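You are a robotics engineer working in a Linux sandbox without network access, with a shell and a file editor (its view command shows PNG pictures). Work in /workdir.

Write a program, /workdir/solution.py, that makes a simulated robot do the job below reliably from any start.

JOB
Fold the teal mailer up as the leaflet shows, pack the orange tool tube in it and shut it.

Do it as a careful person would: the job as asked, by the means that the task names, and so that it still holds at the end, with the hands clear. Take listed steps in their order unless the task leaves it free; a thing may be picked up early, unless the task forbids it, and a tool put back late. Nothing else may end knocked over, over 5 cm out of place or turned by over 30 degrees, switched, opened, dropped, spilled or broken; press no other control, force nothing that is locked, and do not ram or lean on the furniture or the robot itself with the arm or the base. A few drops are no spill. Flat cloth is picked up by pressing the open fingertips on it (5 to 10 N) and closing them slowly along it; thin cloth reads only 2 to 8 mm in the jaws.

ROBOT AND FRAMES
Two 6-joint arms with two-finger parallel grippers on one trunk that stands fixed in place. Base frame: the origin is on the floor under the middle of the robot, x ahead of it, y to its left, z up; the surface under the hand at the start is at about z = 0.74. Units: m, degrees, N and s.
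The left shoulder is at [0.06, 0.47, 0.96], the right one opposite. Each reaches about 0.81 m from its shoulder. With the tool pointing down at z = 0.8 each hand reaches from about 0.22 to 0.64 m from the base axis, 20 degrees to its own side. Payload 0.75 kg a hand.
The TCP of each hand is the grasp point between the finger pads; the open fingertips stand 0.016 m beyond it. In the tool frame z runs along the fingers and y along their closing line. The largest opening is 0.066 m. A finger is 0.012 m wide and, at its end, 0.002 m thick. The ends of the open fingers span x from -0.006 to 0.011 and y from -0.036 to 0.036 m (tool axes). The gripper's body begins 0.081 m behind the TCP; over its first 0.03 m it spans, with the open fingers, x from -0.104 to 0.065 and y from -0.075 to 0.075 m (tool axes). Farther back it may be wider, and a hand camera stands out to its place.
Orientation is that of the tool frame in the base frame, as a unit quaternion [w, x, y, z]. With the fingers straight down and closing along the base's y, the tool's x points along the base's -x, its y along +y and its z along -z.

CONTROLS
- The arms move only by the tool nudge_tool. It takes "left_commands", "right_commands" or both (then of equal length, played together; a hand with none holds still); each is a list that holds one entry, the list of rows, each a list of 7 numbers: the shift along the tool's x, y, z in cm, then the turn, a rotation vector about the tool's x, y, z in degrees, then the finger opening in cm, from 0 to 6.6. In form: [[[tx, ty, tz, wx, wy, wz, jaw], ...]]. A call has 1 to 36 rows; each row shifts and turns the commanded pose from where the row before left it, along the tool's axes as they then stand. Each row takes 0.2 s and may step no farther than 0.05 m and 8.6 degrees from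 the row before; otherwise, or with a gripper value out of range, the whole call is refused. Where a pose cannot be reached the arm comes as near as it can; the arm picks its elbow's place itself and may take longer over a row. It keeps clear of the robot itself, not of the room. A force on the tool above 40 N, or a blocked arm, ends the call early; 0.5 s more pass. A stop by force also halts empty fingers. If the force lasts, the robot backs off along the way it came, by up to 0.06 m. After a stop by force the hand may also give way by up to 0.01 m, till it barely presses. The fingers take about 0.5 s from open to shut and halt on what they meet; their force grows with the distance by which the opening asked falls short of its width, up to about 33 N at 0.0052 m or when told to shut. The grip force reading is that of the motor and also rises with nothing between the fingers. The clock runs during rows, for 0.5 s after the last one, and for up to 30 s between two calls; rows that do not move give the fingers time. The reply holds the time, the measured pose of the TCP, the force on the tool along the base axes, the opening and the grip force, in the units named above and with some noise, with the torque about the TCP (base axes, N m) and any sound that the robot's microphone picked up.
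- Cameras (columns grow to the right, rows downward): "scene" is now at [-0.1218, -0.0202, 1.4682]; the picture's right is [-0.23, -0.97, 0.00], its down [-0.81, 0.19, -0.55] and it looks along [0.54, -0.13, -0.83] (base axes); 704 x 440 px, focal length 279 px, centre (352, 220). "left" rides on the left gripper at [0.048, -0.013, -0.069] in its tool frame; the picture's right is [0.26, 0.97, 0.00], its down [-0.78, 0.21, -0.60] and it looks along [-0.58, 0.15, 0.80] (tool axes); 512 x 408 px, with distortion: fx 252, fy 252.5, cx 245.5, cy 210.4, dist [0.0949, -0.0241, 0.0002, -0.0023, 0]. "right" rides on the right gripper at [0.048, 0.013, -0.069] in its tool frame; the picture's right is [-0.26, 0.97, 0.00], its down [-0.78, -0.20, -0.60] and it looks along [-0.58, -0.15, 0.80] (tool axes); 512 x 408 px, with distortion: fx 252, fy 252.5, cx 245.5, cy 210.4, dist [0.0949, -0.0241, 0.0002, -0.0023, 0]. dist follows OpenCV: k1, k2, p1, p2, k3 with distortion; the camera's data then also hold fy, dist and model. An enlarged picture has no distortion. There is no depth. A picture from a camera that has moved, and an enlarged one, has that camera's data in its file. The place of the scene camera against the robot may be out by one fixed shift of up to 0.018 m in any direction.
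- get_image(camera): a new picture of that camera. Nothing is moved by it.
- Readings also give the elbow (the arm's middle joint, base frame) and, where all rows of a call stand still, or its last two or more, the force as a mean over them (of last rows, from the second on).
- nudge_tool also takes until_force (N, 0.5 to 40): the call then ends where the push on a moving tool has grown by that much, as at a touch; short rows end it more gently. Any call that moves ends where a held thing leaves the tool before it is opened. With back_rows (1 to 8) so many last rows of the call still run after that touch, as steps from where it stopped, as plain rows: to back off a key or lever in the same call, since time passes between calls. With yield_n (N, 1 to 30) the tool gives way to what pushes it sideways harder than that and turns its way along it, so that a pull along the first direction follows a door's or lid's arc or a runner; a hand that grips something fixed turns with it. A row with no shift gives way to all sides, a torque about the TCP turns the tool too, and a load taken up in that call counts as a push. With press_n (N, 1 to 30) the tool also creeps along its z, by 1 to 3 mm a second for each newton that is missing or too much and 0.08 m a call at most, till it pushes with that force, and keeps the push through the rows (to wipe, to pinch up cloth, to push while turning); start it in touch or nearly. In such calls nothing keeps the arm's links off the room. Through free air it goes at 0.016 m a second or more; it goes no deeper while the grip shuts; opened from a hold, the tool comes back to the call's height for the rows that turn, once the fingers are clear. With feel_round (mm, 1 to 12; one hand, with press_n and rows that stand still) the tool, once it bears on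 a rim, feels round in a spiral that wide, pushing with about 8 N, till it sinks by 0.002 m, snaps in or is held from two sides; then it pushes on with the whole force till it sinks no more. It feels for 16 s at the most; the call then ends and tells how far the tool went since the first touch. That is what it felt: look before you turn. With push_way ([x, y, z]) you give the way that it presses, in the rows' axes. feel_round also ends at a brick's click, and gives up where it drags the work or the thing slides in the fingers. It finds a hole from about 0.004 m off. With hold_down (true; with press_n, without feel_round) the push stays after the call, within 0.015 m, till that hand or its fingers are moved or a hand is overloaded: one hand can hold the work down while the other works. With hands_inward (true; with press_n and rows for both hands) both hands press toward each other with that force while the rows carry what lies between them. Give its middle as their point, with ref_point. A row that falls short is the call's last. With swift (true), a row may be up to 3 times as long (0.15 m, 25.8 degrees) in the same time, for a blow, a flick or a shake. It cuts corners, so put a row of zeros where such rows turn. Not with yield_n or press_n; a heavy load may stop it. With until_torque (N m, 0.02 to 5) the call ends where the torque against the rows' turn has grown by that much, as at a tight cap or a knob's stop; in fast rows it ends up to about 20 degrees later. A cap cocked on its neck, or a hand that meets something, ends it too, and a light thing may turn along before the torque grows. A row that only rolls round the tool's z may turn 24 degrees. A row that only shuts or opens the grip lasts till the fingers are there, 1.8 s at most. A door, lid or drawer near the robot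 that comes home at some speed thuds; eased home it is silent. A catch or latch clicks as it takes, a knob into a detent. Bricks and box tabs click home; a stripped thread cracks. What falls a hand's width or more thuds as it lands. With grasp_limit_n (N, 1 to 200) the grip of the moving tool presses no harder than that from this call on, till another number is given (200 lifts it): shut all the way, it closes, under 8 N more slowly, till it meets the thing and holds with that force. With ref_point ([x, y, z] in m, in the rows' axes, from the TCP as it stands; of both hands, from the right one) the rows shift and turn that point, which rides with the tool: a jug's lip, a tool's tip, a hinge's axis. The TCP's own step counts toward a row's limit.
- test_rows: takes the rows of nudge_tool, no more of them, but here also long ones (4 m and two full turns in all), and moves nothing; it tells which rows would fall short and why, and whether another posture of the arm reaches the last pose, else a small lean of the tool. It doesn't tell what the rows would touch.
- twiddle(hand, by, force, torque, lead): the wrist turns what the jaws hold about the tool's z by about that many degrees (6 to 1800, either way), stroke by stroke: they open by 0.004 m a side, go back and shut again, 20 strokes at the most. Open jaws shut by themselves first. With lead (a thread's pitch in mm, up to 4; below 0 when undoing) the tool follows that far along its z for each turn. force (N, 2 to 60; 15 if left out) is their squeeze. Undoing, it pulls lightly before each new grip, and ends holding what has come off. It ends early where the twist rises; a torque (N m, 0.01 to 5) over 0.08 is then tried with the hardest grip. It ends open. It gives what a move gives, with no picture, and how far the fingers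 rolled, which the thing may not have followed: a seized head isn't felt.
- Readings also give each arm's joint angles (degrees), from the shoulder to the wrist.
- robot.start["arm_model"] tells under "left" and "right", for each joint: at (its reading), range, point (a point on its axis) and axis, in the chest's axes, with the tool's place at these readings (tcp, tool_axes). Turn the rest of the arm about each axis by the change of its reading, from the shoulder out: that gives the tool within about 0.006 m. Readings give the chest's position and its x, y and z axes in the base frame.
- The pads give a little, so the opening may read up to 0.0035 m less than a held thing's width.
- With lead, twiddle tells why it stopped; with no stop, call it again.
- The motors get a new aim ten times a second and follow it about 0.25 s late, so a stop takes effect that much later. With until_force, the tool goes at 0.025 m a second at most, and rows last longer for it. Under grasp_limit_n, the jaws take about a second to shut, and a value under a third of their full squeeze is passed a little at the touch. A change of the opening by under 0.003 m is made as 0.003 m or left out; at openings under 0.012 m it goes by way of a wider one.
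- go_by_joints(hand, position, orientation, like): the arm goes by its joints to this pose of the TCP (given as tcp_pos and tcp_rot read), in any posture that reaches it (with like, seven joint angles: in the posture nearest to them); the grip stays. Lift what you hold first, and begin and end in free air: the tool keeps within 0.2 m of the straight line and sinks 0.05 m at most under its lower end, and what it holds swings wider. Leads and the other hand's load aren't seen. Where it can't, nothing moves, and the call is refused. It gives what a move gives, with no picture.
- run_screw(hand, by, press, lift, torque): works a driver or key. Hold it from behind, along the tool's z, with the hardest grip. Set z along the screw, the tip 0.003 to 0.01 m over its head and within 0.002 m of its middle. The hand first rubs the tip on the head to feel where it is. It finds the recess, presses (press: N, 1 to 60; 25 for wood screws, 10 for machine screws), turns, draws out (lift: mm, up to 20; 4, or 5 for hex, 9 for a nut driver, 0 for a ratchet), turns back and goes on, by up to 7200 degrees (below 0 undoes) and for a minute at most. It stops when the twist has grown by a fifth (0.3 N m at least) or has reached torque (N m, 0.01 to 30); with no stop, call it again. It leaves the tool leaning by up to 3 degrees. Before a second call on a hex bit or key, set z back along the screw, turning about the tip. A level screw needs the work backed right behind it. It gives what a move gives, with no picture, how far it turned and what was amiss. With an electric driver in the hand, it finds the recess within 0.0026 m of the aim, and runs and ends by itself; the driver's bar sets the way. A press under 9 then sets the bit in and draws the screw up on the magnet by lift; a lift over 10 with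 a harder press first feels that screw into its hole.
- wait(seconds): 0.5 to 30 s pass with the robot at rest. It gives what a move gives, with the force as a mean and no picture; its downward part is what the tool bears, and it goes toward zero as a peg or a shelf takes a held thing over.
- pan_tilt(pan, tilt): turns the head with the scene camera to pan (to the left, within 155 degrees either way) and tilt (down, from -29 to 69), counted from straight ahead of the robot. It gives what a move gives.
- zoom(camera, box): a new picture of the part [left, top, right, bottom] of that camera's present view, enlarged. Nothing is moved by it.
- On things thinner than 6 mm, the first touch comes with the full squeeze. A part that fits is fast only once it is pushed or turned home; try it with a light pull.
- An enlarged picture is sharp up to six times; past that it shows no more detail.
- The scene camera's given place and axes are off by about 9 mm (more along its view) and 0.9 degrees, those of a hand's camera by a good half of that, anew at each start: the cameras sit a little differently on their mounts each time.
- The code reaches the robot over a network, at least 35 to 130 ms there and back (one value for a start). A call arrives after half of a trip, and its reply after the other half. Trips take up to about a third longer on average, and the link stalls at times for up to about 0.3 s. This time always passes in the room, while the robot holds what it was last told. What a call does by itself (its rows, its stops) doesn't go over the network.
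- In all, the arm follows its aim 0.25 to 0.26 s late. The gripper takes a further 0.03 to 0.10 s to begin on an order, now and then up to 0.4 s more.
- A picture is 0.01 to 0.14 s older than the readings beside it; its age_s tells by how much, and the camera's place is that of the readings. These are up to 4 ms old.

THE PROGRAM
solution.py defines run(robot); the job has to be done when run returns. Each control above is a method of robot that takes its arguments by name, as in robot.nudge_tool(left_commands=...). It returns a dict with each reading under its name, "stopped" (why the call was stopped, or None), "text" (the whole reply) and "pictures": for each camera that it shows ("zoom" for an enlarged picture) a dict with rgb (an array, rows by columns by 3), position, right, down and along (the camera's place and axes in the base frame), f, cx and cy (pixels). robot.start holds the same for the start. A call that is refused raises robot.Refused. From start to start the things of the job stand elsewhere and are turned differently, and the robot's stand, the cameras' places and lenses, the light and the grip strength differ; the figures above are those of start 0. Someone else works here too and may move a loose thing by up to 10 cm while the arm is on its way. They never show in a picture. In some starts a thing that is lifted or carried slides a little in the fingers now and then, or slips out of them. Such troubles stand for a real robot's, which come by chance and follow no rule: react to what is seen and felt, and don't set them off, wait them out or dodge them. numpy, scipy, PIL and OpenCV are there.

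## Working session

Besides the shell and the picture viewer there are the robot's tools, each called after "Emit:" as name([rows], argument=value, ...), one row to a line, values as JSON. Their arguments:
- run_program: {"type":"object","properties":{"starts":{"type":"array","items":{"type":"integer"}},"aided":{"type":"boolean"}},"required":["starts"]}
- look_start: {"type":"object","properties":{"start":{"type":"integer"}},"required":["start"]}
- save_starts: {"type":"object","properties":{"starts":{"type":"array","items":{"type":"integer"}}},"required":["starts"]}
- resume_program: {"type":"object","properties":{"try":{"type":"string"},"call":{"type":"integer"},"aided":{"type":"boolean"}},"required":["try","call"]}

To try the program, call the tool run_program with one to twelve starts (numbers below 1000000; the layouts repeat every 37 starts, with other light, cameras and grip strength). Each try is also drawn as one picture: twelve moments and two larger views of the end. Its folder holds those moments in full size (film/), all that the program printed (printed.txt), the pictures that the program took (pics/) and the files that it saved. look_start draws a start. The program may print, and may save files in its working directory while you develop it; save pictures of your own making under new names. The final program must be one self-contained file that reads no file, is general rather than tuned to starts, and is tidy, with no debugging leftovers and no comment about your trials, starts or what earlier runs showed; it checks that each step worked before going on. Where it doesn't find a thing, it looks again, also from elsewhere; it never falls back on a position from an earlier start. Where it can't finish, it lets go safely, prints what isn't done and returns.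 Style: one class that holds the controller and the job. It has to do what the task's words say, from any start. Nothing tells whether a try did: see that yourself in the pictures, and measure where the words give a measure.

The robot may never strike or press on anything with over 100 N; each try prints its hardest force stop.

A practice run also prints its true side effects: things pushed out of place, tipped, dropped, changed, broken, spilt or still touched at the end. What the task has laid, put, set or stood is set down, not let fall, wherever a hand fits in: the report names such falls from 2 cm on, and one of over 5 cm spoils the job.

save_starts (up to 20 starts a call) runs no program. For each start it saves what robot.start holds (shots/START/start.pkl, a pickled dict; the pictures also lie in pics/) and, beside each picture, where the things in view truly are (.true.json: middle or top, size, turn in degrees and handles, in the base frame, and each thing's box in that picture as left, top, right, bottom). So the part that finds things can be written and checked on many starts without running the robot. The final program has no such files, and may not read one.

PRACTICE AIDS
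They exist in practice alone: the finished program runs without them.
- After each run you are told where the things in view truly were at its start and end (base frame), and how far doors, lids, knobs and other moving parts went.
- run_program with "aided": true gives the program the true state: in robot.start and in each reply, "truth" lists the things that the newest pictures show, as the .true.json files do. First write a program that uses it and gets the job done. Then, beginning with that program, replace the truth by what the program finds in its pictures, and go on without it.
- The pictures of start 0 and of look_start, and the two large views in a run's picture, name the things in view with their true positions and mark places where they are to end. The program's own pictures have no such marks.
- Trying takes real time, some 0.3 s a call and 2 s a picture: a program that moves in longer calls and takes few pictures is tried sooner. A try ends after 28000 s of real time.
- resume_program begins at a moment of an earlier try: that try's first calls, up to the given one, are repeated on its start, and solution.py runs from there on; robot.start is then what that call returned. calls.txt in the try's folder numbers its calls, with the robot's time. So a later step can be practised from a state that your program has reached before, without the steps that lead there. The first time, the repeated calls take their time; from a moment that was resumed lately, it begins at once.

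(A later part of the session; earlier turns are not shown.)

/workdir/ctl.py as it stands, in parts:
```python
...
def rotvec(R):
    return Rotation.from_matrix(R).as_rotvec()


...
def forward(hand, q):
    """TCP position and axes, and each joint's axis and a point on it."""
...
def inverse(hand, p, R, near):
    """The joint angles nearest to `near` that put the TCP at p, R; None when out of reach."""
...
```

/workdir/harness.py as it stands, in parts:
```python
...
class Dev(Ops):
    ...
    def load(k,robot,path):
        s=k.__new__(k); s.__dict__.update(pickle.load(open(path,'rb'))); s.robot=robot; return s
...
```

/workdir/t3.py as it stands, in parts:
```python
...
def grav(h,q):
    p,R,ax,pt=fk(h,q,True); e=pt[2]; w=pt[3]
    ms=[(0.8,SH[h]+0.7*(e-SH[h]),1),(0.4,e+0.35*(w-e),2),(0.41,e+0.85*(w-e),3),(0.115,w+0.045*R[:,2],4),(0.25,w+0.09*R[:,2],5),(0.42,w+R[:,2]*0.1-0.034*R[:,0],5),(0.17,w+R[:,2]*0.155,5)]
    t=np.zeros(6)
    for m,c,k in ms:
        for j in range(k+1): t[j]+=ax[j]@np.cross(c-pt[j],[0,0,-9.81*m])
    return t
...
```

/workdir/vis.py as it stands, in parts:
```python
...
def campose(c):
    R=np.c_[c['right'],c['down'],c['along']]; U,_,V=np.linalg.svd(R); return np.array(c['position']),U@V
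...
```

Emit:
run_program(starts=[18,4], aided=true)

```text
start 18: the program ran to its end; ended at 190 s after 185 calls; force stops 0; side effects: none; picture: runs/026_start18/film.png
truly, at the start (base frame, m): teal mailer middle [0.322, -0.048, 0.741], turned -89.0 degrees; orange tool tube middle [0.538, 0.152, 0.753], turned -7.0 degrees; teal mailer inside top [0.326, -0.048, 0.743], turned -89.0 degrees; teal mailer right back ear middle [0.406, -0.161, 0.741], turned to 0.0 degrees (shut 90.0, open 0.0); teal mailer right wall top middle [0.325, -0.198, 0.741], turned to 0.0 degrees (shut 90.0, open 0.0); teal mailer right outer wall middle [0.325, -0.168, 0.741], turned to -0.0 degrees (shut 90.0, open 0.0); teal mailer right inner wall middle [0.326, -0.228, 0.741], turned to 0.0 degrees (shut 90.0, open 0.0); teal mailer left wall top middle [0.319, 0.101, 0.741], turned to 0.0 degrees (shut 90.0, open 0.0); teal mailer left inner wall middle [0.319, 0.131, 0.741], turned to 0.0 degrees (shut 90.0, open 0.0); teal mailer left outer wall middle [0.32, 0.072, 0.741], turned to -0.0 degrees (shut 90.0, open 0.0); teal mailer right lid wing middle [0.49, -0.146, 0.741], turned to 0.0 degrees (shut 90.0, open 0.0); teal mailer right front ear middle [0.243, -0.165, 0.741], turned to -0.0 degrees (shut 90.0, open 0.0); teal mailer left back ear middle [0.402, 0.068, 0.741], turned to 0.0 degrees (shut 90.0, open 0.0); teal mailer back wall middle [0.406, -0.047, 0.741], turned to -0.0 degrees (shut 90.0, open 0.0); teal mailer left front ear middle [0.238, 0.065, 0.741], turned to -0.0 degrees (shut 90.0, open 0.0); teal mailer lid middle [0.487, -0.045, 0.741], turned to -0.0 degrees (shut 90.0, open 0.0)
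truly, at the end (base frame, m): teal mailer middle [0.322, -0.048, 0.741], turned -89.0 degrees; orange tool tube middle [0.538, 0.152, 0.753], turned -7.0 degrees; teal mailer inside top [0.326, -0.048, 0.743], turned -89.0 degrees; red hose plug middle [0.385, -0.419, 0.747], turned 0.0 degrees; green hose plug middle [0.34, -0.549, 0.747], turned 0.0 degrees; blue hose plug middle [0.43, -0.444, 0.747], turned 0.0 degrees; yellow hose plug middle [0.475, -0.439, 0.747], turned 0.0 degrees; teal mailer right inner wall middle [0.326, -0.228, 0.741], turned to 0.0 degrees (shut 90.0, open 0.0); teal mailer right wall top middle [0.325, -0.198, 0.741], turned to 0.0 degrees (shut 90.0, open 0.0); pin block middle [0.478, 0.585, 0.752], turned -90.0 degrees; teal mailer right outer wall middle [0.325, -0.168, 0.741], turned to -0.0 degrees (shut 90.0, open 0.0); teal mailer right front ear middle [0.243, -0.165, 0.741], turned to -0.0 degrees (shut 90.0, open 0.0); teal mailer right back ear middle [0.406, -0.161, 0.741], turned to 0.0 degrees (shut 90.0, open 0.0); teal mailer left inner wall middle [0.319, 0.131, 0.741], turned to 0.0 degrees (shut 90.0, open 0.0); drilled hub middle [0.439, 0.688, 0.754], turned -110.0 degrees; teal mailer left wall top middle [0.319, 0.101, 0.741], turned to 0.0 degrees (shut 90.0, open 0.0)
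truly, parts that move: teal mailer right back ear turns from 90 (shut) to 0 (open) degrees: 0 at the start, 0 to 0 on the way, 0 at the end; teal mailer right wall top turns from 90 (shut) to 0 (open) degrees: 0 at the start, 0 to 0 on the way, 0 at the end; teal mailer right outer wall turns from 90 (shut) to 0 (open) degrees: -0 at the start, -0 to -0 on the way, -0 at the end; teal mailer right inner wall turns from 90 (shut) to 0 (open) degrees: 0 at the start, 0 to 0 on the way, 0 at the end; teal mailer left wall top turns from 90 (shut) to 0 (open) degrees: 0 at the start, 0 to 0 on the way, 0 at the end; teal mailer left inner wall turns from 90 (shut) to 0 (open) degrees: 0 at the start, 0 to 0 on the way, 0 at the end; teal mailer left outer wall turns from 90 (shut) to 0 (open) degrees: -0 at the start, -0 to -0 on the way, -0 at the end; teal mailer right lid wing turns from 90 (shut) to 0 (open) degrees: 0 at the start, 0 to 0 on the way, 0 at the end
left the left hand cannot reach [ 0.328 -0.029  0.854]

start 4: the program ran to its end; ended at 168 s after 161 calls; force stops 0; side effects: none; picture: runs/026_start4/film.png
truly, at the start (base frame, m): teal mailer middle [0.338, -0.158, 0.741], turned -99.0 degrees; orange tool tube middle [0.588, 0.007, 0.753], turned 170.0 degrees; teal mailer inside top [0.342, -0.158, 0.743], turned -99.0 degrees; drilled hub middle [0.439, 0.588, 0.754], turned -110.0 degrees; pin block middle [0.478, 0.485, 0.752], turned -90.0 degrees; studded hub middle [0.457, 0.867, 0.764], turned -76.0 degrees; teal mailer right outer wall middle [0.319, -0.276, 0.741], turned to -0.0 degrees (shut 90.0, open 0.0); teal mailer right wall top middle [0.315, -0.306, 0.741], turned to 0.0 degrees (shut 90.0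, open 0.0); teal mailer right back ear middle [0.401, -0.284, 0.741], turned to 0.0 degrees (shut 90.0, open 0.0); teal mailer right inner wall middle [0.31, -0.335, 0.741], turned to 0.0 degrees (shut 90.0, open 0.0); teal mailer right front ear middle [0.24, -0.258, 0.741], turned to -0.0 degrees (shut 90.0, open 0.0); teal mailer back wall middle [0.421, -0.171, 0.741], turned to -0.0 degrees (shut 90.0, open 0.0); teal mailer front wall middle [0.257, -0.145, 0.741], turned to 0.0 degrees (shut 90.0, open 0.0); teal mailer right lid wing middle [0.486, -0.284, 0.741], turned to 0.0 degrees (shut 90.0, open 0.0); bushed flex ring middle [0.568, 0.855, 0.746], turned -65.0 degrees; teal mailer lid middle [0.501, -0.184, 0.741], turned to -0.0 degrees (shut 90.0, open 0.0)
truly, at the end (base frame, m): teal mailer middle [0.338, -0.158, 0.741], turned -99.0 degrees; orange tool tube middle [0.588, 0.007, 0.753], turned 170.0 degrees; teal mailer inside top [0.342, -0.158, 0.743], turned -99.0 degrees; teal mailer right inner wall middle [0.31, -0.335, 0.741], turned to 0.0 degrees (shut 90.0, open 0.0); teal mailer right wall top middle [0.315, -0.306, 0.741], turned to 0.0 degrees (shut 90.0, open 0.0); red hose plug middle [0.385, -0.519, 0.747], turned 0.0 degrees; teal mailer right outer wall middle [0.319, -0.276, 0.741], turned to -0.0 degrees (shut 90.0, open 0.0); teal mailer right front ear middle [0.24, -0.258, 0.741], turned to -0.0 degrees (shut 90.0, open 0.0); blue hose plug middle [0.43, -0.544, 0.747], turned 0.0 degrees; teal mailer right back ear middle [0.401, -0.284, 0.741], turned to 0.0 degrees (shut 90.0, open 0.0); pin block middle [0.478, 0.485, 0.752], turned -90.0 degrees; yellow hose plug middle [0.475, -0.539, 0.747], turned 0.0 degrees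; drilled hub middle [0.439, 0.588, 0.754], turned -110.0 degrees; green hose plug middle [0.34, -0.649, 0.747], turned 0.0 degrees; teal mailer right lid wing middle [0.486, -0.284, 0.741], turned to 0.0 degrees (shut 90.0, open 0.0); teal mailer front wall middle [0.257, -0.145, 0.741], turned to 0.0 degrees (shut 90.0, open 0.0)
truly, parts that move: teal mailer right outer wall turns from 90 (shut) to 0 (open) degrees: -0 at the start, -0 to -0 on the way, -0 at the end; teal mailer right wall top turns from 90 (shut) to 0 (open) degrees: 0 at the start, 0 to 0 on the way, 0 at the end; teal mailer right back ear turns from 90 (shut) to 0 (open) degrees: 0 at the start, 0 to 0 on the way, 0 at the end; teal mailer right inner wall turns from 90 (shut) to 0 (open) degrees: 0 at the start, 0 to 0 on the way, 0 at the end; teal mailer right front ear turns from 90 (shut) to 0 (open) degrees: -0 at the start, -0 to -0 on the way, -0 at the end; teal mailer back wall turns from 90 (shut) to 0 (open) degrees: -0 at the start, -0 to -0 on the way, -0 at the end; teal mailer front wall turns from 90 (shut) to 0 (open) degrees: 0 at the start, 0 to 0 on the way, 0 at the end; teal mailer right lid wing turns from 90 (shut) to 0 (open) degrees: 0 at the start, 0 to 0 on the way, 0 at the end
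left the left hand cannot reach [ 0.261 -0.075  0.862]
left the left hand cannot reach [ 0.319 -0.088  0.853]
left the left hand cannot reach [ 0.341 -0.078  0.834]
left the left hand cannot reach [ 0.387 -0.008  0.885]
left the left hand cannot reach [ 0.353 -0.026  0.845]
left the left hand cannot reach [ 0.344 -0.023  0.916]
left the left hand cannot reach [ 0.418 -0.132  0.802]
left the left hand cannot reach [ 0.349 -0.165  0.904]
left the left hand cannot reach [ 0.35  -0.093  0.883]
left the left hand cannot reach [ 0.375 -0.116  0.862]
left the left hand cannot reach [ 0.283 -0.189  0.882]
left the left hand cannot reach [ 0.302 -0.201  0.922]
left the left hand cannot reach [ 0.337 -0.083  0.851]
```

```bash
cd /workdir && cat > t9.py <<'E'
from harness import *
from t3 import grav
import vis,cv2
from scipy.optimize import least_squares
def getD(st):
    M,log=pickle.load(open(f'runs/026_start{st}/log.pkl','rb'))
    for d in log: d['g']=grav(d['h'],d['q']); d['qc']=inverse(d['h'],*d['sent'],d['q']); d['st']=st
    return M,log
if __name__=='__main__':
  for st in(18,4):
    M,log=getD(st)
    for h in SIDE:
        D=[d for d in log if d['h']==h]; print(st,h,len(D))
        for j in range(6):
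            e=np.degrees([d['qc'][j]-d['q'][j] for d in D]); g=np.array([d['g'][j] for d in D]); dr=np.array([d['drift'][j] for d in D])
            A=np.c_[g*0+1,g,dr,dr*abs(g)]; x=np.linalg.lstsq(A,e,rcond=None)[0]; now=np.degrees([d['q'][j]-d['goal'][j] for d in D])
            print('  j',j+1,'g',g.min().round(2),g.max().round(2),x.round(2),'res',(e-A@x).std().round(2),'now',now.mean().round(2),now.std().round(2))
E
python3 t9.py
```

```text
18 left 44
  j 1 g 0.0 0.0 [0.55 0.   0.14 0.  ] res 0.25 now -0.57 0.25
  j 2 g 5.71 10.95 [ 0.68 -0.24  1.14 -0.  ] res 0.36 now -0.08 0.39
  j 3 g 2.49 4.4 [-2.01  0.66  2.2  -0.5 ] res 0.76 now -0.83 0.85
  j 4 g -0.73 0.74 [ 0.09  0.01 -0.01  0.29] res 0.36 now -0.05 0.37
  j 5 g -0.78 0.45 [ 0.05 -0.55 -0.12  0.56] res 0.43 now -0.28 0.49
  j 6 g -0.13 0.1 [ 0.09 -3.11  0.14  0.87] res 0.41 now -0.28 0.45
18 right 45
  j 1 g 0.0 0.0 [0.02 0.   0.17 0.  ] res 0.2 now -0.04 0.21
  j 2 g 3.98 9.48 [ 0.92 -0.19  0.35  0.08] res 0.25 now -0.82 0.29
  j 3 g 1.7 4.34 [ 0.98 -0.34  0.16  0.08] res 0.29 now -0.22 0.34
  j 4 g -0.65 0.65 [0.73 0.26 0.16 0.07] res 0.38 now -0.61 0.39
  j 5 g -0.82 0.45 [ 0.   -0.35  0.32 -0.2 ] res 0.26 now -0.27 0.31
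  j 6 g -0.1 0.13 [-0.23 -0.74  0.24  0.24] res 0.39 now 0.16 0.4
4 left 32
  j 1 g 0.0 0.0 [-0.12  0.    0.16  0.  ] res 0.15 now 0.1 0.15
  j 2 g 7.61 11.02 [ 0.25 -0.07  0.28  0.1 ] res 1.08 now -1.27 1.09
  j 3 g 3.39 4.7 [-0.74  0.18  0.19  0.04] res 0.55 now -0.33 0.56
  j 4 g -0.2 0.72 [-0.15  0.44  0.37 -0.51] res 0.62 now 0.04 0.63
  j 5 g -0.71 0.5 [-0.17 -0.07  0.34 -0.12] res 0.3 now 0.01 0.32
  j 6 g -0.13 0.07 [-0.05  4.62 -0.1   2.72] res 0.73 now 0.17 0.78
4 right 45
  j 1 g 0.0 0.0 [-0.07  0.    0.16  0.  ] res 0.17 now 0.05 0.17
  j 2 g 2.35 8.61 [ 0.33 -0.15  0.66  0.06] res 0.18 now -0.49 0.19
  j 3 g 0.86 4.11 [ 0.52 -0.14  0.42 -0.01] res 0.2 now -0.47 0.22
  j 4 g -0.56 0.55 [ 0.75  0.78  0.47 -0.76] res 0.68 now -0.51 0.72
  j 5 g -0.84 0.49 [-0.05 -0.12  0.12  0.16] res 0.24 now -0.17 0.24
  j 6 g -0.1 0.13 [-0.53  3.32  0.12  2.93] res 0.69 now 0.3 0.75
```

```bash
cd /workdir && cat > t10.py <<'E'
from t9 import *
for st in(18,4):
    M,log=getD(st)
    for h in SIDE:
        D=[d for d in log if d['h']==h]; print(st,h,len(D))
        E=[]
        for d in D:
            p,R=forward(h,d['q'])[:2]; p0,R0=forward(h,d['goal'])[:2]; E.append(np.r_[1000*(p-p0),np.degrees(rotvec(R@R0.T))*10])
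        print(np.round(E).astype(int).T)
M,log=getD(18); print(log[5]['reply']['text'])
E
python3 t10.py
```

```text
18 left 44
[[  1   0  -1   1  -2  -1   0  -1   0   2   1   0  -1  -2  -1  -1  -2   0  -1  -2  -1  -2   0  -1  -1  -3  -2  -3  -1   0   0   2   2   0  -1   1   2  -1  -3  -2  -3   1  -1  -4]
 [ -2  -3  -1   1  -7  -8  -7  -6  -6  -7  -7  -7  -7  -5  -7  -5  -6  -6  -7  -6  -5  -5  -5  -7  -6  -5  -6  -7  -6  -5  -7  -5  -6  -5  -6  -3  -4  -4  -6  -7  -4  -6  -5  -5]
 [  1   0   0   2   9   5   5   4   4   3   4   3   5   3   4   4   5   1   6   4   5   5   5   5   6   5   5   5   4   5   5   4   5   4   4   5   2   3   5   5   8   7   4   8]
 [ -1  -3  -4  -6 -10  -6  -3  -4  -4  -3  -2   0  -2   1  -1  -2  -4   0  -5  -3  -3  -6  -7  -4  -5  -7  -3  -6  -6  -6  -7  -5  -5  -4  -4  -4  -2  -2  -9 -11  -9  -7  -6 -11]
 [ -2  -1   1   3  -6 -10  -8 -10  -9  -6  -9  -5  -7  -4  -5  -6  -6  -2  -6  -7  -6  -6  -8  -6  -8  -7  -7  -6  -5  -7  -6  -8  -8  -4  -9  -7  -6  -8  -3  -1  -6  -8  -6  -1]
 [  1  -2   0  -1  -3  -2  -1  -3  -1   2   1   2  -5  -1  -2  -2  -1  -1   0  -2  -2  -3   1  -1   2  -2   0   0   0  -1  -3   1  -1  -1  -1   0   0   1  -3   0  -2  -1  -2   2]]
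18 right 45
[[  3   3   3   3   2   3   6   5   5   3   4   3   4   5   4   4   3   4   2   2   4   3   1   2   2   4   1   3   4   4   3   4   4   5   5   5   4   4   1   1   1   1   0   3  -1]
 [  1   0   1   1   0   1   4   1   1  -1   1   0   0   0   0   1   0   1   1   1   1  -1   0  -2  -1  -3   0  -1  -3   0  -1  -1   1  -1  -2   1   0   0   2   0   2   0   1   0   2]
 [  5   5   6   0   2   8   7   6   7   5   4   4   5   6   7   6   7   5   7   5   7   6   9   6   6   6   6   3   6   4   5   6   5   4   5   4   7   3   5   4   6   9   8   8   3]
 [  2   2   4   6   6   6   4   0   3   2   3  -2  -3   0   0  -1  -2   1   1   2   0   2   2   1   1   1   4   1   4   2  -1   3   1   1   1  -1   0  -1   1   2   5   4   1   2   2]
 [ -9  -5 -11  -5  -7 -12 -16 -16 -15 -17 -13 -15 -11 -14 -17 -13 -15 -10 -10 -12 -15 -12 -12 -11 -16 -14 -12 -12 -13 -10 -13 -13 -14 -16 -12 -15 -16 -13 -13  -9  -8 -13 -13 -14  -5]
 [  0  -1   2   2   2   1   3   2   1  -1  -1   0  -1   2   2   1  -2  -3   1  -1  -2   1   2   1  -1  -4  -1   2   0  -1  -1   2   2   2  -2   4   1   0   0   1   2   4   1   4  -1]]
4 left 32
[[  1  -1   0   3   3   2   2   2   4   4   3   3   4   2   2   2   2   2   4   2   4   2   4   4   5   4   3   3   2   2   2   2]
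 [ -1  -1  -2  -5  -4  -3  -2  -1  -3  -4   0  -2  -1  -4  -2  -2  -2   1  -2   0  -1  -1  -2  -2  -3  -2  -1  -1  -3  -2  -5  -5]
 [  2   2   1  23  23  24  27  25  28  30  28  28  30  11  12  10  37   8  10  10   9   9   9   6   9   9   9   7  10  10  13   9]
 [ -5  -1  -2 -23 -21 -21 -20 -23 -15 -15 -18 -19 -20  -7 -10  -6 -31  -9 -13 -14 -14 -11 -12 -11 -10  -9  -8  -9 -11 -11 -11  -7]
 [  1  -1   1 -14 -13 -13 -16 -14 -21 -21 -23 -20 -21  -5  -7  -6 -18  -6 -11  -7 -11  -9  -6  -8 -13  -7 -12 -13  -9  -8  -6  -5]
 [ -1   2   2  -3  -2  -2  -2   0  -2  -1  -3   2  -1   2   0  -1   6  -4  -5  -1  -2  -2  -3  -2   0  -4   0   1  -4   4   1  -1]]
4 right 45
[[  1   3   4   2   2   4   4   5   5   5   5   3   5   5   4   3   4   5   1   3   5   3   2   3   2   3   3   4   4   4   3   3   4   4   5   4   5   6   4   2   3   2   4   4   1]
 [  1   1   1   2   2   2   1   1   0   0   1   0  -1   0   0  -2  -1   0   1   0   0   0   0   1   1   1   0   1   0   1   1   0   0   0   0   0   0   0   0   2   3   1   0   1   2]
 [  3   3   3   3   4   5   5   4   4   3   4   5   5   3   4   4   3   5   3   4   5   4   4   3   3   4   2   4   3   4   4   4   2   2   2   4   4   5   5   3   5   4   4   4   3]
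 [  3   0  -3   6   6   2   2   0  -3   0  -1   0  -2  -1  -3  -2  -2  -1  -3  -3   0   1   0   1  -1   0   1  -1   1  -1   0  -1  -5  -1  -1  -1  -2   0   1   1   3   2   0   0   5]
 [-10  -9  -9  -5  -4 -12 -11 -13 -12 -13 -10 -14 -11 -12 -12  -9 -10 -11  -6 -13 -14 -11 -10 -12 -13 -12 -11 -12 -10 -12 -11 -10 -11 -14 -10 -12 -14 -12 -13  -7  -9 -10 -10 -10  -3]
 [ -1   3  -1   1  -2   2   2  -1  -2   2   1  -2  -1   0   0   2   1   3   0  -2   0  -2   3  -1   3   0  -1   2  -1   0   0   2   1   2  -3   1   1   1   1   1   1   6   3   2   1]]
t: 17.3
left_tcp_pos: [0.3275, 0.1135, 0.8392]
left_tcp_rot: [-0.043, 0.678, 0.699, -0.223]
left_contact_force: [3.9, -4.4, -1.2]
left_wrist_torque: [0.05, 0.06, -0.08]
left_grip_width: 0.0659
left_grip_force: 0.1
left_joint angles: [42.0, 31.5, 0.0, 92.2, 28.2, 65.5, -60.3]
left_elbow: [0.2141, 0.3311, 1.1849]
right_tcp_pos: [0.2839, -0.4225, 1.0059]
right_tcp_rot: [0.005, 0.001, 0.996, 0.088]
right_contact_force: [2.0, -1.3, -0.3]
right_wrist_torque: [-0.02, 0.06, -0.02]
right_grip_width: 0.0659
right_grip_force: 0.0
right_joint angles: [3.2, -24.9, 0.0, 125.4, 10.3, 78.6, 1.3]
right_elbow: [-0.0121, -0.4742, 1.257]
left joints allow a turn about the tool's z of: [110.0, -230.0]
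chest position: [0.0, -0.0, 0.96]
chest axes: [[1.0, 0.0, 0.0], [0.0, 1.0, 0.0], [0.0, 0.0, 1.0]]
head pan, tilt: [-23.0, 45.9]
```

```bash
cd /workdir && cat > t11.py <<'E'
from t9 import *
from scipy.spatial.transform import Rotation as Ro
def model(x,u,d):
    """camera pose in base from per-arm x (6 offsets, 6 mount) and universal u"""
    h=d['h']; g=d['g']; dq=x[:6]+u[:6]*g+u[6:12]*np.tanh(g/[.05,.3,.3,.05,.05,.02])+u[12:18]*d['drift']
    p,R=forward(h,d['q']+dq)[:2]
    return p+R@(d['mp']+x[6:9]),R@Ro.from_rotvec(x[9:12]).as_matrix()@d['mR']
def resid(x,u,D):
    r=[]
    for d in D:
        p,R=model(x,u,d); r.append(np.r_[1000*(p-d['pw']),np.degrees(rotvec(R@d['Rw'].T))*3])
    return np.array(r)
if __name__=='__main__':
  out={}; u=np.zeros(18); u[5]=np.radians(-5.5)
  for st in(18,4):
    (o,A),log=getD(st); o=o+[0,0,0.003]
    for h in SIDE:
        D=[d for d in log if d['h']==h]; x=np.zeros(12)
        for d in D:
            d['c']['rgb']=cv2.imdecode(d['c']['rgb'],1)
            for k in('position','right','down','along'): d['c'][k]=np.array(d['c'][k])
            p,R=forward(h,d['q'])[:2]; pc,Rc=vis.campose(d['c']); d['mp']=R.T@(pc-p); d['mR']=R.T@Rc
        for rng in((40,30,20,12,6,4,3),(16,10,6,4,3,3),(6,4,3,3)):
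            for d in D:
                p,R=model(x,u,d); p,R,i=vis.fit(d['c'],A.T@(p-o),A.T@R,rng); d['pw'],d['Rw']=o+A@p,A@R; d['n']=(abs(i['r'])<0.7).sum(); d['res']=np.median(abs(i['r'])) if len(i['r']) else 9
                d['sig']=1000*np.sqrt(np.trace(np.linalg.inv(i['H'])[:3,:3]))*0.5
            G=[d for d in D if d['n']>80 and d['res']<0.4 and d['sig']<1.5]
            f=least_squares(lambda x:np.r_[resid(x,u,G).ravel(),x*10],x,loss='soft_l1'); x=f.x
        print(st,h,len(G),len(D),resid(x,u,G).std(0).round(2),np.degrees(x[:6]).round(1),(1000*x[6:9]).round(1),np.degrees(x[9:]).round(1))
        for d in G: d['c']={k:v for k,v in d['c'].items() if k!='rgb'}
        out[st,h]=G,x
  pickle.dump(out,open('cal2.pkl','wb'))
E
time python3 t11.py
```

```text
18 left 44 44 [0.88 1.07 1.03 0.6  0.59 0.82] [-0.3 -0.  -0.   1.4  0.1 -0.6] [ 1.6 -4.7 -6.2] [-0.1  0.8  0.7]
18 right 40 45 [1.6  1.95 1.41 0.88 0.81 0.74] [ 0.1 -0.7  1.3  1.5 -2.5  2.9] [ 4.2  1.3 -5.5] [ 0.1 -0.2  2.7]
4 left 31 32 [1.12 0.83 0.79 0.8  0.76 0.6 ] [-0.5  0.3 -0.1  2.   0.2  2.8] [-1.7  2.2  3.3] [ 0.  -0.3  2.8]
4 right 43 45 [1.18 1.94 1.27 0.95 0.82 1.14] [-0.3  0.7 -1.1 -0.5  2.2 -6. ] [-0.1  1.8  1.2] [-0.4 -0.4  2.1]
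real	0m23.397s
user	0m23.228s
sys	0m0.210s
```

```bash
cd /workdir && cat > t12.py <<'E'
from t11 import *
out=pickle.load(open('cal2.pkl','rb'))
for mask in([5],range(1,6),range(1,12),list(range(1,6))+list(range(12,18)),range(1,18)):
  mask=list(mask); print(mask)
  for k,(G,x) in out.items():
    def f(z):
        u=np.zeros(18); u[mask]=z[12:]; return np.r_[resid(z[:12],u,G).ravel(),z[:12]*10,z[12:]*3]
    z=least_squares(f,np.r_[x,np.zeros(len(mask))],loss='soft_l1').x; u=np.zeros(18); u[mask]=z[12:]
    print(' ',k,resid(z[:12],u,G).std(0).round(2),np.degrees(z[12:]).round(2))
E
time python3 t12.py
```

```text
[5]
  (18, 'left') [0.88 1.05 1.03 0.61 0.44 0.35] [-0.61]
  (18, 'right') [1.62 1.95 1.42 0.86 0.77 0.7 ] [-4.56]
  (4, 'left') [1.15 0.81 0.81 0.73 0.65 0.3 ] [-1.34]
  (4, 'right') [1.1  1.9  1.3  1.12 0.86 0.66] [0.64]
[1, 2, 3, 4, 5]
  (18, 'left') [0.8  1.12 0.89 0.62 0.5  0.38] [ 0.   -0.21 -0.03 -0.1  -0.84]
  (18, 'right') [1.56 1.92 1.14 0.85 1.04 0.56] [ 0.11 -0.23  0.53 -0.15 -3.76]
  (4, 'left') [1.23 0.81 0.7  0.68 0.6  0.28] [ 0.02 -0.12 -0.31  0.49 -1.82]
  (4, 'right') [1.13 2.04 1.   1.2  0.83 0.5 ] [-0.09 -0.04 -0.43 -0.28 -0.09]
[1, 2, 3, 4, 5, 6, 7, 8, 9, 10, 11]
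  (18, 'left') [0.81 1.12 0.9  0.59 0.48 0.38] [-0.   -0.21  0.12 -0.34 -0.51  0.    0.05  0.66 -0.08  0.1  -0.03]
  (18, 'right') [1.64 1.9  1.1  0.8  0.89 0.76] [ 0.1  -0.23  1.28 -0.26 -5.05 -0.   -1.5   2.03 -0.44  0.03  0.02]
  (4, 'left') [1.21 0.79 0.7  0.64 0.61 0.3 ] [ 0.03 -0.13 -0.48  0.19 -2.81  0.    0.12  0.32  0.1   0.11  0.09]
  (4, 'right') [1.1  2.05 1.01 1.14 0.88 0.52] [-0.09 -0.04 -0.85  0.01 -0.51  0.    1.31 -0.73  0.18 -0.2   0.04]
[1, 2, 3, 4, 5, 12, 13, 14, 15, 16, 17]
  (18, 'left') [0.78 1.12 0.89 0.61 0.51 0.39] [ 0.01 -0.22 -0.02 -0.1  -0.98  0.02 -0.01  0.    0.03 -0.    0.03]
  (18, 'right') [1.55 1.93 1.02 0.84 0.93 0.7 ] [ 0.12 -0.26  0.39 -0.12 -3.95  0.01 -0.04 -0.02  0.03 -0.03 -0.23]
  (4, 'left') [1.19 0.81 0.69 0.7  0.6  0.3 ] [ 0.02 -0.13 -0.31  0.5  -1.82  0.01  0.01  0.02  0.    0.03 -0.02]
  (4, 'right') [1.11 2.05 1.03 1.19 0.74 0.56] [-0.09 -0.04 -0.36 -0.32 -0.29  0.02 -0.03 -0.01 -0.01 -0.02  0.16]
[1, 2, 3, 4, 5, 6, 7, 8, 9, 10, 11, 12, 13, 14, 15, 16, 17]
  (18, 'left') [0.8  1.12 0.89 0.58 0.49 0.39] [ 0.01 -0.22  0.12 -0.31 -0.68  0.   -0.02  0.71 -0.07  0.09 -0.03  0.02 -0.01  0.    0.02  0.    0.03]
  (18, 'right') [1.63 1.88 0.99 0.76 0.81 0.88] [ 0.12 -0.26  1.02 -0.2  -3.37 -0.   -1.58  2.12 -0.38  0.01 -0.12  0.02 -0.04 -0.02  0.   -0.02 -0.23]
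  (4, 'left') [1.19 0.79 0.69 0.66 0.61 0.32] [ 0.03 -0.14 -0.47  0.17 -3.1   0.    0.13  0.36  0.09  0.12  0.1   0.01  0.01  0.02  0.02  0.03 -0.02]
  (4, 'right') [1.08 2.06 1.03 1.13 0.78 0.61] [-0.09 -0.04 -0.78  0.02 -1.47 -0.    1.33 -0.77  0.18 -0.24  0.11  0.03 -0.03 -0.02 -0.02 -0.03  0.17]
real	0m10.371s
user	0m10.471s
sys	0m0.065s
```

```bash
cd /workdir && cat > t12.py <<'E'
from t11 import *
out=pickle.load(open('cal2.pkl','rb'))
Q0=np.array([0,.5,1.6,0,1,0])
def mod(z,d,mode):
    h=d['h']; g=d['g']; q=d['q']; dq=z[:6].copy()
    if 'g' in mode: dq+=z[18:24]*g
    if 'k' in mode: dq+=z[24:30]*(q-Q0)
    if 's' in mode: dq+=z[30:36]*np.tanh(g/[.05,.3,.3,.05,.05,.02])
    if 'd' in mode: dq+=z[36:42]*d['drift']
    p,R=forward(h,q+dq)[:2]
    if 'b' in mode: B=Ro.from_rotvec(z[15:18]).as_matrix(); p=B@(p-[.33,0,.74])+[.33,0,.74]+z[12:15]; R=B@R
    return p+R@(d['mp']+z[6:9]),R@Ro.from_rotvec(z[9:12]).as_matrix()@d['mR']
def rr(z,G,mode):
    r=[]
    for d in G:
        p,R=mod(z,d,mode); r.append(np.r_[1000*(p-d['pw']),np.degrees(rotvec(R@d['Rw'].T))*3])
    return np.array(r)
for mode in('b','bg','bk','bgk','bgs','bgd'):
  print(mode)
  for k,(G,x) in out.items():
    z=least_squares(lambda z:np.r_[rr(z,G,mode).ravel(),z*10],np.r_[x,np.zeros(30)],loss='soft_l1').x
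    print(' ',k,rr(z,G,mode).std(0).round(2),*[(np.degrees(z[a:a+6]).round(2)) for c,a in zip('gksd',(18,24,30,36)) if c in mode],*([(1000*z[12:15]).round(1),np.degrees(z[15:18]).round(2),np.degrees(z[:6]).round(1)] if mode in 'bg' else []))
E
time python3 t12.py
```

```text
b
  (18, 'left') [0.84 0.81 0.83 0.55 0.45 0.24] [-0.8 -1.9 -0.8] [-0.23  0.27 -0.2 ] [-0.3 -0.2  0.2  1.5  0.   0.3]
  (18, 'right') [0.8  0.9  0.63 0.39 0.36 0.28] [-5.8 -2.   5. ] [ 0.53 -0.2  -0.31] [-0.2  0.6 -0.2  1.1 -2.2  3.2]
  (4, 'left') [1.22 0.69 0.69 0.39 0.61 0.28] [-0.9 -4.6  0.8] [-0.11 -0.29 -0.05] [-0.1  0.3  0.3  1.8  0.3  2.3]
  (4, 'right') [0.86 1.01 0.79 0.51 0.4  0.36] [3.2 0.6 1.9] [0.48 0.3  0.19] [ 0.1  0.1 -0.3 -0.5  1.6 -1.8]
bg
  (18, 'left') [0.87 0.79 0.8  0.53 0.43 0.25] [-0.    0.03 -0.06  0.01  0.17 -0.63] [-0.5 -2.1 -1. ] [-0.25  0.24 -0.22] [-0.3 -0.5  0.5  1.6  0.1  0.4]
  (18, 'right') [0.81 0.88 0.62 0.4  0.35 0.27] [-0.    0.01 -0.    0.16  0.2  -0.53] [-5.2 -1.3  6.7] [ 0.68 -0.32 -0.31] [-0.2  0.7 -0.2  1.1 -2.2  3.2]
  (4, 'left') [1.19 0.61 0.55 0.44 0.59 0.37] [ 0.    0.06 -0.22  0.23  0.23 -1.06] [ 0.3 -5.8  4.2] [-0.42 -0.54 -0.07] [-0.2 -0.   1.3  1.7  0.3  2.6]
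  (4, 'right') [0.85 1.01 0.81 0.5  0.38 0.34] [-0.    0.    0.02  0.03  0.07 -0.62] [3.3 0.9 2.6] [0.53 0.27 0.19] [ 0.1  0.2 -0.3 -0.5  1.6 -1.7]
bk
  (18, 'left') [0.87 0.78 0.81 0.52 0.45 0.24] [0.16 0.27 0.15 0.03 0.03 0.04]
  (18, 'right') [0.74 0.82 0.61 0.44 0.38 0.29] [ 0.26  0.47  0.54 -0.04  0.12  0.07]
  (4, 'left') [1.2  0.52 0.51 0.45 0.63 0.32] [ 0.6   0.98  0.64 -0.09  0.27  0.09]
  (4, 'right') [0.83 0.96 0.75 0.54 0.41 0.38] [ 0.14  0.3   0.42 -0.    0.18  0.06]
bgk
  (18, 'left') [0.84 0.76 0.79 0.52 0.44 0.27] [ 0.    0.1  -0.19  0.14  0.26 -0.66] [ 0.27 -0.19  0.06  0.03  0.07  0.04]
  (18, 'right') [0.74 0.76 0.6  0.5  0.34 0.28] [-0.    0.07  0.03  0.05  0.28 -0.31] [ 0.3   0.21  0.67 -0.07  0.27  0.06]
  (4, 'left') [1.17 0.53 0.49 0.45 0.6  0.34] [ 0.   -0.03 -0.05  0.1   0.09 -1.21] [ 0.62  1.02  0.51 -0.06  0.23  0.09]
  (4, 'right') [0.8  0.94 0.75 0.55 0.39 0.34] [-0.   -0.    0.06 -0.16  0.24 -0.4 ] [ 0.17  0.42  0.52 -0.1   0.37  0.06]
bgs
  (18, 'left') [0.87 0.79 0.81 0.49 0.42 0.25] [-0.    0.03 -0.07  0.07 -0.   -0.37] [ 0.   -0.28  0.27 -0.05  0.06 -0.03]
  (18, 'right') [0.82 0.87 0.62 0.39 0.35 0.27] [ 0.    0.01 -0.    0.1   0.16 -0.23] [ 0.    0.35 -0.08  0.03  0.02 -0.02]
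  (4, 'left') [1.18 0.6  0.57 0.42 0.6  0.34] [ 0.    0.06 -0.22  0.33 -0.13 -2.18] [0.   0.15 0.64 0.   0.14 0.09]
  (4, 'right') [0.85 1.   0.82 0.52 0.38 0.32] [ 0.    0.    0.02 -0.17  0.09 -0.93] [-0.    0.1   0.2   0.09  0.    0.03]
bgd
  (18, 'left') [0.84 0.78 0.8  0.54 0.41 0.28] [ 0.    0.03 -0.08 -0.02  0.17 -0.64] [ 0.01 -0.01 -0.01  0.02  0.02 -0.03]
  (18, 'right') [0.8  0.85 0.61 0.38 0.33 0.28] [ 0.    0.01 -0.01  0.15  0.21 -0.58] [ 0.03  0.   -0.01  0.01  0.01 -0.05]
  (4, 'left') [1.19 0.6  0.54 0.43 0.59 0.38] [ 0.    0.07 -0.24  0.23  0.23 -1.13] [ 0.01 -0.   -0.    0.01  0.02  0.03]
  (4, 'right') [0.83 1.02 0.81 0.5  0.39 0.34] [ 0.    0.    0.02  0.03  0.07 -0.59] [ 0.02 -0.   -0.   -0.01 -0.    0.02]
real	0m35.871s
user	0m53.609s
sys	0m0.059s
```

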